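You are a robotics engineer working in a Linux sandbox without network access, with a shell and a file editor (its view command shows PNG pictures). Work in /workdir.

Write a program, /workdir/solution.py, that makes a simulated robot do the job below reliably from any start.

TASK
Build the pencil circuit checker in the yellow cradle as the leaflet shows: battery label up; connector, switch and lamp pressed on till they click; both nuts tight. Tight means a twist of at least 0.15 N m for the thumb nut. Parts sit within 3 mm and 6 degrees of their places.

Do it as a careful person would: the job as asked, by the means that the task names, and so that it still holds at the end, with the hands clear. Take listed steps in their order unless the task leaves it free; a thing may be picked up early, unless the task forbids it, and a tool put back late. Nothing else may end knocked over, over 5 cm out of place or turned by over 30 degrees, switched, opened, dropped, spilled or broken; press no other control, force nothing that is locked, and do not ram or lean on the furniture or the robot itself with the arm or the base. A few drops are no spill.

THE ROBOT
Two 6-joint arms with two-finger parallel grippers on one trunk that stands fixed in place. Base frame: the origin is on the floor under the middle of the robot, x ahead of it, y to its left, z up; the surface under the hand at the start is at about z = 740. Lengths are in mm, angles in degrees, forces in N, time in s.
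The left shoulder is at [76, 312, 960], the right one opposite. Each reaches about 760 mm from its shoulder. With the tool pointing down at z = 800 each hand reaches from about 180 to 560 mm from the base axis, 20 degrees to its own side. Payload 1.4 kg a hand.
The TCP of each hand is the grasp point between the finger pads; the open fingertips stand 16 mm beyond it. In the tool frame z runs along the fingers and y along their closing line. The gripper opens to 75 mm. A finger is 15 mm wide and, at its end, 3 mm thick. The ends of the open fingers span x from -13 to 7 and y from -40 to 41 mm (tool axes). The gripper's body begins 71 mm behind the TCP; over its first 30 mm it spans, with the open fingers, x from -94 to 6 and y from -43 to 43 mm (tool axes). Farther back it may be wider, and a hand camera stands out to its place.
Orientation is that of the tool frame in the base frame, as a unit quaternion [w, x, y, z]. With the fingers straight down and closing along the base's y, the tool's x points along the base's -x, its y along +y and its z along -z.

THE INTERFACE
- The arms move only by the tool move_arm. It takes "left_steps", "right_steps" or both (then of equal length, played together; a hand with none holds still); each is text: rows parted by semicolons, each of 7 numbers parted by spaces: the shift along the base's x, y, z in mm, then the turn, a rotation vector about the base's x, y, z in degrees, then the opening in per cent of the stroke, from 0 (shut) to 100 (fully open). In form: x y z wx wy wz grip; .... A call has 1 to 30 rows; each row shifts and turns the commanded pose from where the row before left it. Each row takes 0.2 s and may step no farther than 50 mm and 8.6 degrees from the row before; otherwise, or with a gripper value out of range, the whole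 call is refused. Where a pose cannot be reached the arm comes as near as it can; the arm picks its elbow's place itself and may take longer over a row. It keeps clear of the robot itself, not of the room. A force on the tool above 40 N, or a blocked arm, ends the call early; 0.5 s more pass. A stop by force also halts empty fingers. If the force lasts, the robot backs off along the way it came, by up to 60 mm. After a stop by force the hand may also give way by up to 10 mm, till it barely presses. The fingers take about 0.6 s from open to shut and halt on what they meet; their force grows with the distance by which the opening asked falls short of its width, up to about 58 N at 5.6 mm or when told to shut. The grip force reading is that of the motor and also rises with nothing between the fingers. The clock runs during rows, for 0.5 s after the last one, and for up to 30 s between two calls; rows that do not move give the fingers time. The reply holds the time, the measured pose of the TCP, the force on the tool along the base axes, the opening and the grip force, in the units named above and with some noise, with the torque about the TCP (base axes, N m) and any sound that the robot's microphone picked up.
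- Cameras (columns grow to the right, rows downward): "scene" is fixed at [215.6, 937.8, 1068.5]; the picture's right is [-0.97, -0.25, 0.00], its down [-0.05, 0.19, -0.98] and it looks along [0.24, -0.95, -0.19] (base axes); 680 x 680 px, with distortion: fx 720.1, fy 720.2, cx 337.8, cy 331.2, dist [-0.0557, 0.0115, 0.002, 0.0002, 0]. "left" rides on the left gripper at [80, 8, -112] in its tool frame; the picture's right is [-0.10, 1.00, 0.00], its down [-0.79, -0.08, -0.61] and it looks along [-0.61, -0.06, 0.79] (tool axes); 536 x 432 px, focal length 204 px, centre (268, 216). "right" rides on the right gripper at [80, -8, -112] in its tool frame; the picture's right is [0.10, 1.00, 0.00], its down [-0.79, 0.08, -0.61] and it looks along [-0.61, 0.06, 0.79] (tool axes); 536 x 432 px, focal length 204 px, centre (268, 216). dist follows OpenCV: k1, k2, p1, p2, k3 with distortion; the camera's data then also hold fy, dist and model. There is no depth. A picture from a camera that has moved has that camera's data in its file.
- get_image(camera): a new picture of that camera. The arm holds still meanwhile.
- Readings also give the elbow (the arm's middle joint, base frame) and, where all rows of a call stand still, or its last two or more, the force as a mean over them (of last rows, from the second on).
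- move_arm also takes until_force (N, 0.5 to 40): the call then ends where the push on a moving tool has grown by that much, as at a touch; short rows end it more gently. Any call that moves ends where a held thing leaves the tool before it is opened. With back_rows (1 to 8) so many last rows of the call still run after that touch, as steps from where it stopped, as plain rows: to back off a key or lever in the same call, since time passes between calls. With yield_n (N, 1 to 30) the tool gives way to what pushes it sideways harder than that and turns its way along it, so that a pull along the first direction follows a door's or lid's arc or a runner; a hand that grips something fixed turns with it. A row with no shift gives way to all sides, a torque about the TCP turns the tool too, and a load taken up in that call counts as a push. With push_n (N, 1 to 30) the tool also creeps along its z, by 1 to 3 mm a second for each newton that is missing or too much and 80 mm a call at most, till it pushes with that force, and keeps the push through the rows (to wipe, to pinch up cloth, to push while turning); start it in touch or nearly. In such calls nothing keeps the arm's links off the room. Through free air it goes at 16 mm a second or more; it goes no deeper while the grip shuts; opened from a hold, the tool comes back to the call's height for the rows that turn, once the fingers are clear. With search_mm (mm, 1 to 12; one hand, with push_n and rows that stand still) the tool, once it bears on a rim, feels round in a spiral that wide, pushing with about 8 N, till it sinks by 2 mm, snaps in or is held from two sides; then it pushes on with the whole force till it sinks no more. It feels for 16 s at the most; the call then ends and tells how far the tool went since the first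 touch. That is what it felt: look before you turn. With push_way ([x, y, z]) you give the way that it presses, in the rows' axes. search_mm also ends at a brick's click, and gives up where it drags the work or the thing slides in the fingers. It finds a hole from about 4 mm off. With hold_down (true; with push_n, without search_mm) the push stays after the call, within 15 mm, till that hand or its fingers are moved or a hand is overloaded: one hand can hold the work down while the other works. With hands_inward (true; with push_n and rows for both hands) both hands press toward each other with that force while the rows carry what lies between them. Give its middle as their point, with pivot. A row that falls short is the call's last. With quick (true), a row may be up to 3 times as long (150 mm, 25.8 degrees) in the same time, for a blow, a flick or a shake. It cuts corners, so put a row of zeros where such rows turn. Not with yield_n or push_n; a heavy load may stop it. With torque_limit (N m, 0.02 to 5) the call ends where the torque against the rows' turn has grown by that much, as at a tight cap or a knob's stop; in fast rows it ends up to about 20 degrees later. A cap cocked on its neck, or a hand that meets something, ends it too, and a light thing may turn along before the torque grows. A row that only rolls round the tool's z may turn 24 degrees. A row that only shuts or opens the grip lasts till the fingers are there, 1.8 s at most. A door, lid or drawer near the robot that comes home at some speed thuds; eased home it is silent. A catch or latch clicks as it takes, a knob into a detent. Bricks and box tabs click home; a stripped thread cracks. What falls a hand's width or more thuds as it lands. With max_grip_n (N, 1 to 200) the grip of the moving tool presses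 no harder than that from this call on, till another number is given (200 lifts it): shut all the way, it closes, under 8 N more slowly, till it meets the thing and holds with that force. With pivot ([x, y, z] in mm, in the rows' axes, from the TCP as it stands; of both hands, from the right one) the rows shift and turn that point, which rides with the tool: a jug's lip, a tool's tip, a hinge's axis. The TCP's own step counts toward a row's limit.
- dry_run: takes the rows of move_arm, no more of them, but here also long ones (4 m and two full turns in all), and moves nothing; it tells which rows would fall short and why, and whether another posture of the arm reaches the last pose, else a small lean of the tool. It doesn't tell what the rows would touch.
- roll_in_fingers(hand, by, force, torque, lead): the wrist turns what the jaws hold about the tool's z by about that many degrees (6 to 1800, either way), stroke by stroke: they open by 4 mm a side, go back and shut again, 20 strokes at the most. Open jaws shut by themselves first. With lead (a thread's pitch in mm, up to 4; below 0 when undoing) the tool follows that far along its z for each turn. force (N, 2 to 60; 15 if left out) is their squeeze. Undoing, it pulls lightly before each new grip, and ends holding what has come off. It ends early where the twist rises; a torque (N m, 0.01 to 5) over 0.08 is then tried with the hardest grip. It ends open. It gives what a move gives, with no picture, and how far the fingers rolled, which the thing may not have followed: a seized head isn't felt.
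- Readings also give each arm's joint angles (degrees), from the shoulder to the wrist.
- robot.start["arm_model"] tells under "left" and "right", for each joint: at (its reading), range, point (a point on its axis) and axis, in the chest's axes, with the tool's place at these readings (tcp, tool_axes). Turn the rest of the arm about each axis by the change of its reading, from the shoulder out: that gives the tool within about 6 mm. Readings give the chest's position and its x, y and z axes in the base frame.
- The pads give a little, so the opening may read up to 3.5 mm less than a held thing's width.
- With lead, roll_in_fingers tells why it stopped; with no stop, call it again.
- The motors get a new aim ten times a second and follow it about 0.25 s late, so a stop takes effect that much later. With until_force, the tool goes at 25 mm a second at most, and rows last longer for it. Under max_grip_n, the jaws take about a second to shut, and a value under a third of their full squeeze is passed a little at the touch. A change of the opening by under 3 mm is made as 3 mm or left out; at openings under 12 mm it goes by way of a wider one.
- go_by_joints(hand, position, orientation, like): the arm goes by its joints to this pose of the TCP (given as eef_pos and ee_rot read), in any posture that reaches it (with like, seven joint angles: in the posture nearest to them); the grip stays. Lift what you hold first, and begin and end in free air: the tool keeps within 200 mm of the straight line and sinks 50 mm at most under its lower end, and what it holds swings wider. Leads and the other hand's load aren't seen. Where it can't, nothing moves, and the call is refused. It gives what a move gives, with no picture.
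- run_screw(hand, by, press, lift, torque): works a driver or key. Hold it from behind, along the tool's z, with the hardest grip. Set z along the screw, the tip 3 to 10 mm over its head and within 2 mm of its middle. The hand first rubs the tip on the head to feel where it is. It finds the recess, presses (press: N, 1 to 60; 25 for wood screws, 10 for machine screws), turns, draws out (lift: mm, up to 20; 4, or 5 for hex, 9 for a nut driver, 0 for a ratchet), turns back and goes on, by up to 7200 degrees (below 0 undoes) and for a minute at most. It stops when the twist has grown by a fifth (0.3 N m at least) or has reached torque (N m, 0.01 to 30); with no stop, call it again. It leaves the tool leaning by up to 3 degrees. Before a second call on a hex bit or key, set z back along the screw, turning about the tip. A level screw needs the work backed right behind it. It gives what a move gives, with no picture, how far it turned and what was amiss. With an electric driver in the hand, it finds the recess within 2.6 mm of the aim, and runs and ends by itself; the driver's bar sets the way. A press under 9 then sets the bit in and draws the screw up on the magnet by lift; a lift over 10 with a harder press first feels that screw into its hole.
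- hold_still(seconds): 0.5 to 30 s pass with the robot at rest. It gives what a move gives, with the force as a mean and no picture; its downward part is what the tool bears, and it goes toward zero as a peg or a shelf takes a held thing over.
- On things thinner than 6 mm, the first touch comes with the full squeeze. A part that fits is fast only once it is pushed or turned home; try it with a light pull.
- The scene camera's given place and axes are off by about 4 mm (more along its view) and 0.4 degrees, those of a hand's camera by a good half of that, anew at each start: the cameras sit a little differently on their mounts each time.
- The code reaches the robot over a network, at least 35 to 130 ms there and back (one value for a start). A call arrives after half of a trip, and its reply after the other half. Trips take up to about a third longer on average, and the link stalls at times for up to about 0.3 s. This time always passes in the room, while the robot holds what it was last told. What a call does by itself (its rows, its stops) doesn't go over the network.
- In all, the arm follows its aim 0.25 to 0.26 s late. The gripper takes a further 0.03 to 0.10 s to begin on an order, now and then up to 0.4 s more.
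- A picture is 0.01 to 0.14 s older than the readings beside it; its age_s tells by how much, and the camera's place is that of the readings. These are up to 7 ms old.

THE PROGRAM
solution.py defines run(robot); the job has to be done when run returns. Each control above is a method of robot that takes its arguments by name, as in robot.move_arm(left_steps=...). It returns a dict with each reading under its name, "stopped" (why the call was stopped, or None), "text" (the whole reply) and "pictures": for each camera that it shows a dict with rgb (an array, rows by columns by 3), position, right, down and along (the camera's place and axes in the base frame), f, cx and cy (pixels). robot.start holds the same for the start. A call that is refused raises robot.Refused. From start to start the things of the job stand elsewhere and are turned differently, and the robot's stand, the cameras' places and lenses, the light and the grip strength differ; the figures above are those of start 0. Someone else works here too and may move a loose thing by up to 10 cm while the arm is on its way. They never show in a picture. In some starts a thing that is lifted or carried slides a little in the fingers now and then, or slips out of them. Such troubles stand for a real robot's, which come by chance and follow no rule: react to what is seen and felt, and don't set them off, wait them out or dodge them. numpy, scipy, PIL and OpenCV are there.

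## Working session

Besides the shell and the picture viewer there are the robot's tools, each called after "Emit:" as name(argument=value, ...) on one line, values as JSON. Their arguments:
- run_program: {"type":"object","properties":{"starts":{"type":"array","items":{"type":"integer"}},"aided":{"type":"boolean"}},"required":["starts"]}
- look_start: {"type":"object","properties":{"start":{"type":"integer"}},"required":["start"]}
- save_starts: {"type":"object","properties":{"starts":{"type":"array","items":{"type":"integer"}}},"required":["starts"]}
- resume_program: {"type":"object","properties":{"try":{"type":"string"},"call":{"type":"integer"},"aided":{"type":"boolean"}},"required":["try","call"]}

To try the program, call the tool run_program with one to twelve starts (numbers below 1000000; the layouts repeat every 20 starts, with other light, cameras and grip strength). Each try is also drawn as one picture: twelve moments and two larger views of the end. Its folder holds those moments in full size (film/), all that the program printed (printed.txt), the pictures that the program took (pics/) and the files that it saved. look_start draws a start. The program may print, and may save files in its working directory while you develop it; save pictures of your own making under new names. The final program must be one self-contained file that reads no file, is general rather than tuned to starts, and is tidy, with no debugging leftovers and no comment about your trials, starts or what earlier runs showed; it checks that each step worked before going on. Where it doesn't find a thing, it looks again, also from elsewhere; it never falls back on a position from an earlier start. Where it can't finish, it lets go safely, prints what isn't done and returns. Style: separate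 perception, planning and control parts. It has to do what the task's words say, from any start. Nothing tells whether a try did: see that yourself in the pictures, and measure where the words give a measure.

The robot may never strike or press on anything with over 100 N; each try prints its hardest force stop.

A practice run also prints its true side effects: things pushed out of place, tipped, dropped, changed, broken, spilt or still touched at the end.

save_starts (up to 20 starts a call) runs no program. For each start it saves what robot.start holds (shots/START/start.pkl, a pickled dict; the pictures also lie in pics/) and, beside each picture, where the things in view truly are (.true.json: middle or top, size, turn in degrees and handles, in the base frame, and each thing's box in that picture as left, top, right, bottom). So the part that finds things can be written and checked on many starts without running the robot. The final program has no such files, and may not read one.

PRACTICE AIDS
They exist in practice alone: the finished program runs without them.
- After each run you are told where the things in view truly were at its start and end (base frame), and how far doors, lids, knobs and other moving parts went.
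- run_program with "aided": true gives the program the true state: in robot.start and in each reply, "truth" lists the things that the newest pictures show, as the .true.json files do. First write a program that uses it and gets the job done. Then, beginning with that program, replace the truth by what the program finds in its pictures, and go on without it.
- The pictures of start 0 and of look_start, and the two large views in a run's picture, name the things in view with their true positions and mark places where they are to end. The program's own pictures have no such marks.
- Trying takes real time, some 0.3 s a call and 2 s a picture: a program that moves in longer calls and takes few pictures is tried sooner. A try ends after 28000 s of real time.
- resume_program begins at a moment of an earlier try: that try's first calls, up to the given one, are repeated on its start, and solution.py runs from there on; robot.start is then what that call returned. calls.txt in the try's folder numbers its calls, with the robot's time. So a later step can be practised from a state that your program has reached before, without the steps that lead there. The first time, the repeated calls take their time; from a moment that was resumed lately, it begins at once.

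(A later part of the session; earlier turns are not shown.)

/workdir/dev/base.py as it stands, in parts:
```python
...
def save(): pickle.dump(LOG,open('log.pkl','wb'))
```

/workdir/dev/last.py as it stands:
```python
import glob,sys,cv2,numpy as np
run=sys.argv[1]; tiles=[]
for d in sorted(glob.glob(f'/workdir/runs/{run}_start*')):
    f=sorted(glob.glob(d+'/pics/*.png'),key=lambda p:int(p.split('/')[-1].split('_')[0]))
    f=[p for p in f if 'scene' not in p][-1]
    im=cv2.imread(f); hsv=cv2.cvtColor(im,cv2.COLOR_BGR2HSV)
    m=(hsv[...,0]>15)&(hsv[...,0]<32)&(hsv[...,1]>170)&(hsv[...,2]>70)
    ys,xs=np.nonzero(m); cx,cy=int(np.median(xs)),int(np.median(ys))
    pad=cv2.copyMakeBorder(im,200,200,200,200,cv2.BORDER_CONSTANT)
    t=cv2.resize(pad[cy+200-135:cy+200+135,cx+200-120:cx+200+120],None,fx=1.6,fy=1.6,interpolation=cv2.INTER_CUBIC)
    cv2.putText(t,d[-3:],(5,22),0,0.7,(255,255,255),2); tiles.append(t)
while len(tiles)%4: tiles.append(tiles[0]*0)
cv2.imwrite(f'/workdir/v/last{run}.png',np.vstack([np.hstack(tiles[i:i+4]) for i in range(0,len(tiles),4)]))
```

```bash
cd /workdir && export OMP_NUM_THREADS=1 && python3 dev/last.py 033 && ls -la v/last033.png
```

```text
-rw-r--r-- 1 agent agent 2810816 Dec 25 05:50 v/last033.png
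```

View /workdir/v/last033.png

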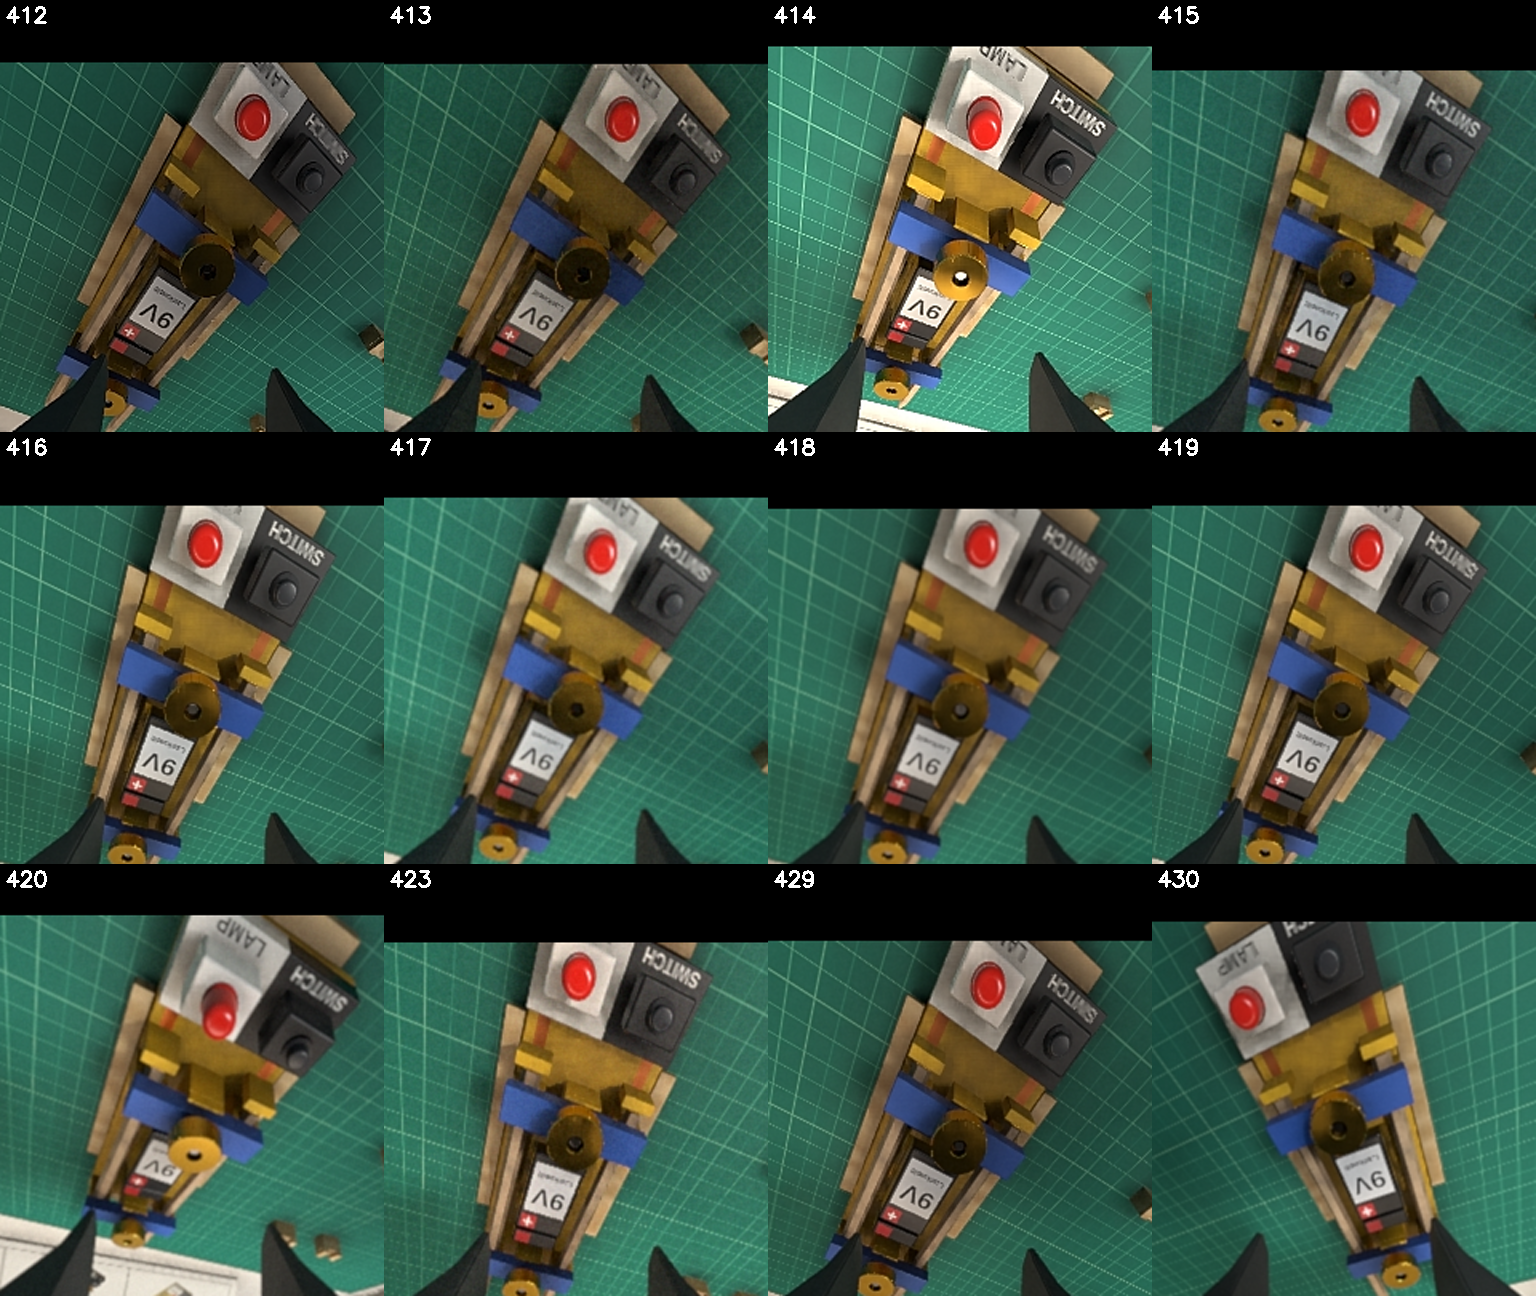

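```bash
cd /workdir && ls runs/033_start412 runs/033_start412/film && head -5 runs/033_start412/calls.txt | cut -c1-300; grep -n "roll_in\|torque" runs/033_start412/calls.txt | cut -c1-260 | head -20; grep -c -i click runs/033_start4*/calls.txt; grep -n -i "click\|TIGHT" solution.py | cut -c1-190
```

```text
runs/033_start412:
calls.txt
film
film.png
pics
printed.txt
solution.py

runs/033_start412/film:
00_0s.png
01_27s.png
02_82s.png
03_120s.png
04_165s.png
05_206s.png
06_256s.png
07_318s.png
08_394s.png
09_547s.png
10_678s.png
11_818s.png
1 2.8 s move_arm
2 5.4 s move_arm
3 5.5 s get_image
4 6.9 s move_arm
5 7.0 s get_image
runs/033_start412/calls.txt:0
runs/033_start413/calls.txt:0
runs/033_start414/calls.txt:0
runs/033_start415/calls.txt:0
runs/033_start416/calls.txt:0
runs/033_start417/calls.txt:0
runs/033_start418/calls.txt:0
runs/033_start419/calls.txt:0
runs/033_start420/calls.txt:0
runs/033_start423/calls.txt:0
runs/033_start429/calls.txt:0
runs/033_start430/calls.txt:0
1225:    fast: whether the part has clicked home or been screwed tight.
1566:    clicked: whether a click has been heard since this was last cleared.
1576:        self.held, self.touching, self.parked, self.clicked = None, False, False, False
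1582:        self.clicked |= any(sound in str(reply.get("heard")) for sound in ("snap", "click"))
1882:TIGHT = 0.35            # N m, by the motors' reading
2036:            home = hand.clicked
2075:            return part.kind not in PLUGS or hand.clicked or short < PINS_IN
2078:        hand.clicked = False
2082:            if not (hand.gripping and step.admits(hand.load) and (hand.clicked or part.kind is NUT)):
2091:        snapped = hand.clicked and part.kind in (CONNECTOR, *PLUGS)
2107:        hand.clicked = False
2114:        return hand.clicked or abs(span - SNAPPED_SPAN) < 0.7
2132:        """Gets the connector to click home by a squeeze, as the board would slide away from a push."""
2142:        raise Trouble("it does not click home")
2165:        """Turns a nut bit by bit in a hard grip, and tells whether it got tight."""
2171:            if np.mean(twists[-3:]) > TIGHT:
2175:    def tighten(self, nut, goal):
2176:        """Screws a nut down its stud, stroke by stroke, till it is tight."""
2203:        raise Trouble("it does not get tight")
2281:            self.fitter.tighten(step.part, step.goal)
```

View /workdir/runs/033_start412/film.png

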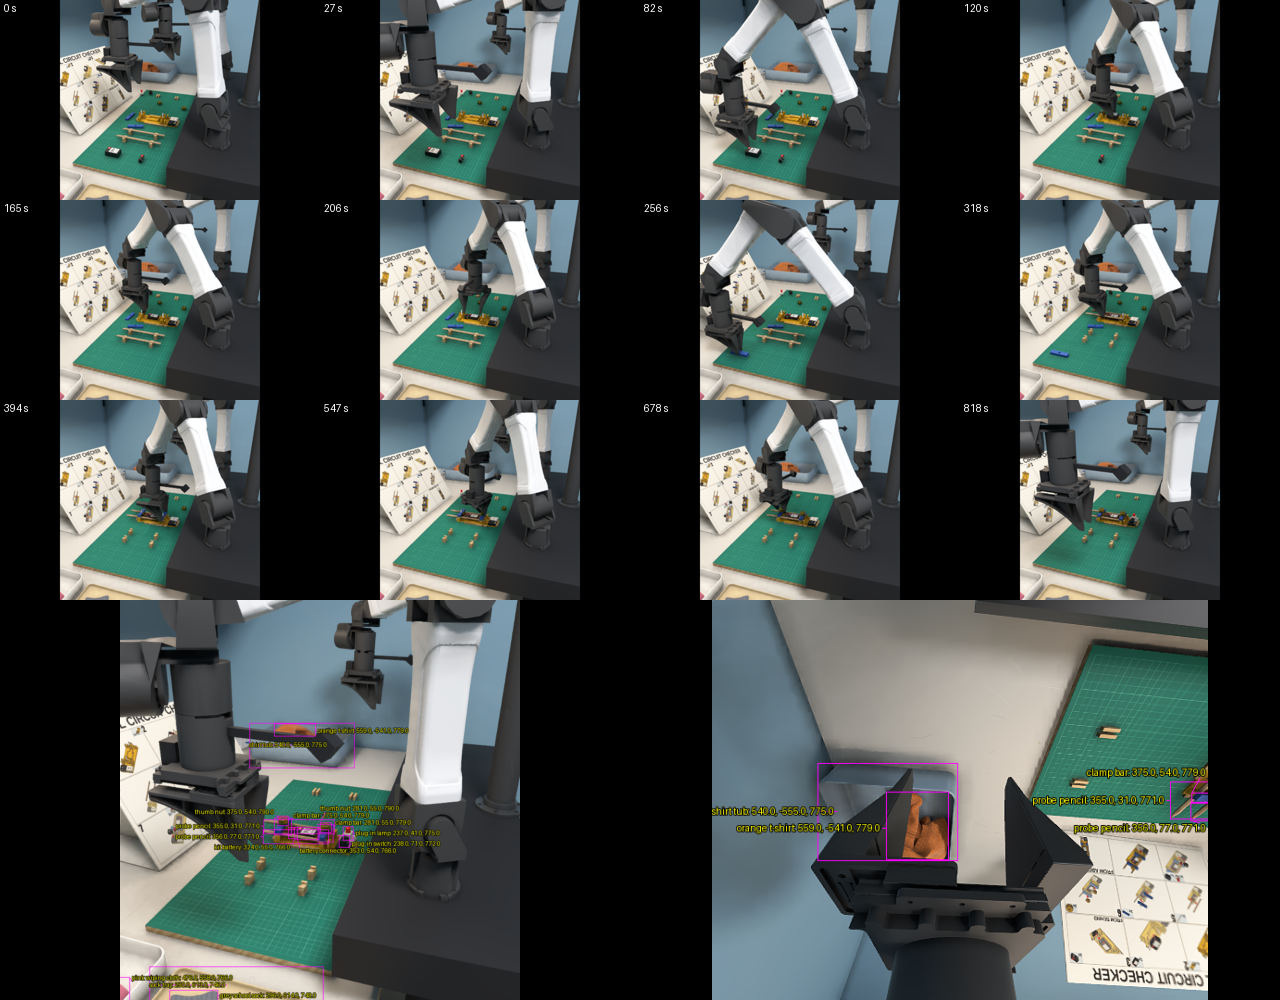

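```bash
cd /workdir && ls runs/033_start412/pics | grep png | tail -30 | tr '\n' ' '; python3 - <<'E'
from PIL import Image, ImageDraw
import glob
ims=[]
for s in (412,413):
    f=sorted(glob.glob(f'/workdir/runs/033_start{s}/pics/*.png'))
    n=len(f)
    for k in (int(n*.62),int(n*.7),int(n*.78),n-3,n-2,n-1):
        im=Image.open(f[k]).convert('RGB').resize((536,432)); ImageDraw.Draw(im).text((5,5),f'{s} '+f[k].split('/')[-1],fill='white'); ims.append(im)
W=Image.new('RGB',(536*3,432*4))
for i,im in enumerate(ims): W.paste(im,((i%3)*536,(i//3)*432))
W.save('/workdir/v/pencils033.png')
E
```

```text
518_right.png 520_right.png 522_right.png 525_right.png 527_right.png 530_right.png 532_right.png 534_right.png 536_right.png 538_right.png 540_right.png 542_right.png 544_right.png 546_right.png 549_right.png 551_right.png 553_right.png 555_right.png 557_right.png 559_right.png 561_right.png 564_right.png 566_right.png 568_right.png 570_right.png 572_right.png 574_right.png 576_right.png 579_right.png 581_right.png 
```

View /workdir/v/pencils033.png

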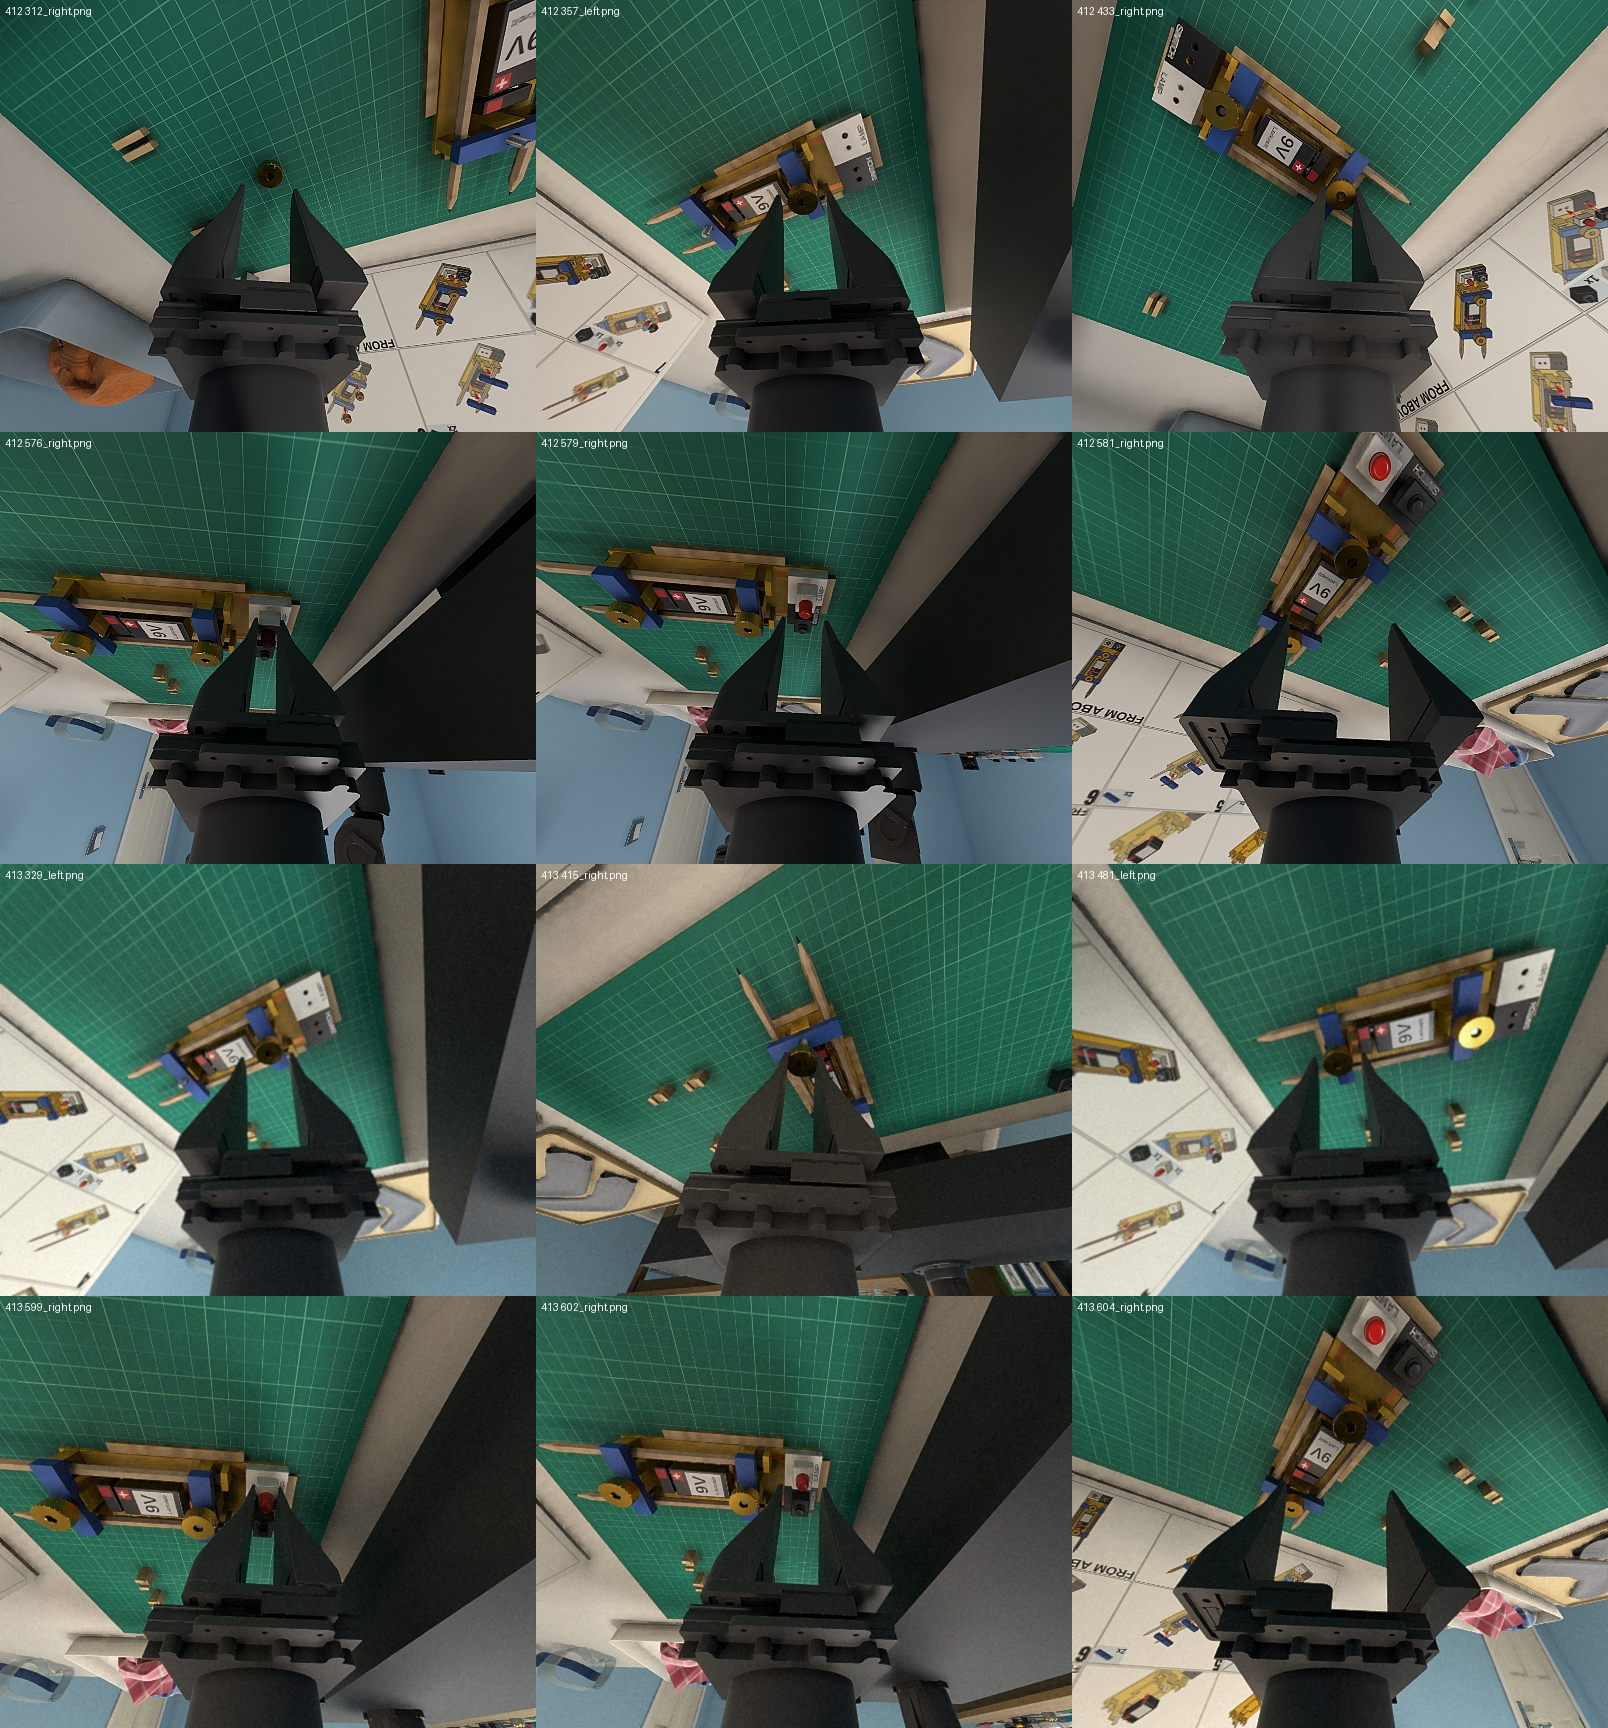

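```bash
cd /workdir && sed -n 1,40p solution.py && grep -n "^# \|^class \|^def run" solution.py | cut -c1-140 | head -90; echo ----; grep -n -i "trial\|start [0-9]\|earlier\|debug\|todo\|run [0-9]\|layout\|observed\|print(" solution.py | cut -c1-170; awk 'length>120' solution.py | wc -l; sed -n 2205,2331p solution.py
```

```text
"""Builds the pencil circuit checker in its cradle.

The arms' own readings are several degrees off, so every hand picture is registered to the
grid printed on the work mat.  Cradle, fingers and parts are then measured by fitting solid
models to the picture, and each move is corrected by what the camera sees.

Lengths are in mm and angles in degrees.  A pose is a 4 x 4 matrix.  Unless said otherwise,
poses are in the mat frame: origin in the middle of the mat's surface, z up, x along the cradle
from its sockets to its far stud.
"""
import collections
import contextlib
import functools
import itertools

import cv2
import numpy as np
from scipy.spatial import ConvexHull
from scipy.spatial.transform import Rotation

# ======================================================================================
# Geometry
# ======================================================================================


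def rot(vector):
    """Rotation matrix of a rotation vector."""
    return cv2.Rodrigues(np.radians(np.asarray(vector, float)))[0]


def rot_vector(matrix):
    return np.degrees(Rotation.from_matrix(matrix[:3, :3]).as_rotvec())


def pose(place=(0, 0, 0), turn=(0, 0, 0)):
    """Pose from a place and a rotation vector or matrix."""
    result = np.eye(4)
    result[:3, :3] = rot(turn) if np.ndim(turn) == 1 else turn
    result[:3, 3] = place
    return result
21:# ======================================================================================
22:# Geometry
23:# ======================================================================================
89:class Solid:
143:# ======================================================================================
144:# Models of the kit, the work board and the gripper
145:# ======================================================================================
191:# Room that is left to the leaning leaflet behind the board and to the tubs beside it.
201:class Kind:
236:class Thing:
298:# A finger in tool axes: z, its front and back edges in x, and its thickness at the front.
306:# The table and the robot's platform, trunk and shoulders, in the robot's base frame.
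342:# ======================================================================================
343:# Perception: pictures and model fitting
344:# ======================================================================================
347:class View:
532:# ======================================================================================
533:# Perception: where the camera is over the mat, and where the fingers are before it
534:# ======================================================================================
537:class GridLines:
684:# ======================================================================================
685:# Perception: finding the parts
686:# ======================================================================================
688:# How often, in per cent, a surface of each colour (rows) is classed as each colour (columns).
689:# Grey surfaces are bare metal, holes and whatever else may look like anything.
709:# colouring and support: how far the pictures' colours and edges bear the thing out, from 0 to about 1.
963:class Bench:
1065:# ======================================================================================
1066:# Planning: the arm's kinematics, calibrated as it goes
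1067:# ======================================================================================
1070:class Kinematics:
1125:class Calibration:
1204:# ======================================================================================
1205:# Planning: which hand takes a part, how, and where to
1206:# ======================================================================================
1219:class Step:
1299:class Obstacles:
1331:class Planner:
1537:# ======================================================================================
1538:# Control: one hand
1539:# ======================================================================================
1548:class Trouble(Exception):
1552:class Slip(Trouble):
1556:class Snag(Trouble):
1560:class Hand:
1756:# ======================================================================================
1757:# Control: looking around
1758:# ======================================================================================
1761:class Scout:
1878:# ======================================================================================
1879:# Control: handling the parts
1880:# ======================================================================================
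1894:class Fitter:
2206:# ======================================================================================
2207:# Control: the job
2208:# ======================================================================================
2213:class Job:
2322:def run(robot):
----
2313:                print(f"{step.name}: {trouble}")
2327:        print("The circuit checker is built.")
2329:        print(f"Stopped: {trouble}.  Not done:", ", ".join(step.name for step in job.undone()))
0

# ======================================================================================
# Control: the job
# ======================================================================================

MOST_EFFORTS = 30


class Job:
    def __init__(self, robot):
        self.hands = left, right = Hand(robot, "left"), Hand(robot, "right")
        left.partner, right.partner = right, left
        self.bench = Bench()
        self.planner = Planner(self.hands, self.bench)
        self.scout = Scout(self.hands, self.bench, self.planner)
        self.fitter = Fitter(self.bench, self.planner)
        self.steps = leaflet(self.bench.cradle)
        self.transfer = None

    def undone(self):
        return [step for step in self.steps
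                if step.part not in self.bench.fitted or (step.part.kind in (CONNECTOR, NUT) and not step.fast)]

    def carry_out(self, thing, transfer, step):
        """Takes a part, and fits it or lays it down to be taken anew."""
        self.transfer = transfer
        self.fitter.pick(thing, transfer)
        if transfer.final:
            self.fitter.fit(transfer.hand, step, transfer.destination[:3, :3])
        else:
            self.fitter.lay_down(transfer.hand, transfer.destination)
            self.bench.discover(self.scout.look_at(transfer.destination[:3, 3], 190, hands=[transfer.hand]), 1.05)

    def adopt(self, thing, step):
        """Counts a part as fitted that has been found lying in its place."""
        self.bench.forget(thing)
        self.bench.fitted.append(step.part)
        step.part.frame, step.fast = thing.frame, False

    def clear_room(self):
        """Moves the parts away that the pencils would come to lie over."""
        room = Obstacles([(PENCIL_ROOM, self.bench.cradle.frame)])

        def in_the_way(thing):
            return thing.kind is not PENCIL and thing in self.bench.loose and room.clearance([thing.body], 1) < 1

        for thing in filter(in_the_way, list(self.bench.doubtful)):
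            self.scout.examine(thing)
        for thing in filter(in_the_way, list(self.bench.loose)):
            step = next(step for step in self.undone() if step.part.kind is thing.kind)
            if transfer := self.planner.by_way_of_mat(thing, step):
                self.carry_out(thing, transfer, step)

    def fetch(self, step):
        """Does the next thing that brings a step's part nearer to its place."""
        kind = step.part.kind
        if kind is PENCIL:
            self.clear_room()
        if not any(thing.kind is kind for thing in self.bench.loose):
            self.scout.search(kind)
        things = [thing for thing in self.bench.loose if thing.kind is kind]
        for plan, thing in itertools.product((self.planner.easiest_way_in, self.planner.by_way_of_mat), things):
            if thing in self.bench.doubtful:
                return self.scout.examine(thing)
            if kind not in PLUGS and thing is not self.bench.misfit and step.admits(thing.frame):
                return self.adopt(thing, step)
            if transfer := plan(thing, step):
                return self.carry_out(thing, transfer, step)
        for thing in things:
            self.bench.distrust(thing)
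        raise Trouble("no hand can take it")

    def advance(self, step):
        if step.part not in self.bench.fitted:
            return self.fetch(step)
        if step.part.kind is NUT:
            self.fitter.tighten(step.part, step.goal)
        else:
            self.fitter.snap_on(step)
        step.fast = True

    def recover(self):
        """Frees the working hand, putting back what it still holds, and sees what is left in the cradle."""
        for hand in self.hands:
            if not hand.parked:
                hand.failures.append(hand.tool)
            for place in [self.planner.refuge(hand), self.transfer.source] if hand.held else []:
                with contextlib.suppress(Trouble):
                    if place is not None and hand.held and hand.gripping:
                        self.fitter.lay_down(hand, place)
            if hand.held or hand.touching:
                with contextlib.suppress(Trouble):
                    self.fitter.let_go(hand)
        with contextlib.suppress(Trouble):
            self.scout.inspect()

    def build(self):
        efforts = collections.Counter()
        while undone := self.undone():
            step = undone[0]
            efforts[step] += 1
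            if efforts[step] > MOST_EFFORTS:
                raise Trouble(f"the {step.name} could not be fitted")
            try:
                self.advance(step)
                if not self.undone():
                    self.scout.inspect()
            except Trouble as trouble:
                print(f"{step.name}: {trouble}")
                self.recover()

    def withdraw(self):
        for hand in self.hands:
            with contextlib.suppress(Trouble):
                hand.park()


def run(robot):
    job = Job(robot)
    try:
        job.scout.survey(robot.start["pictures"])
        job.build()
        print("The circuit checker is built.")
    except Trouble as trouble:
        print(f"Stopped: {trouble}.  Not done:", ", ".join(step.name for step in job.undone()))
    job.withdraw()
```

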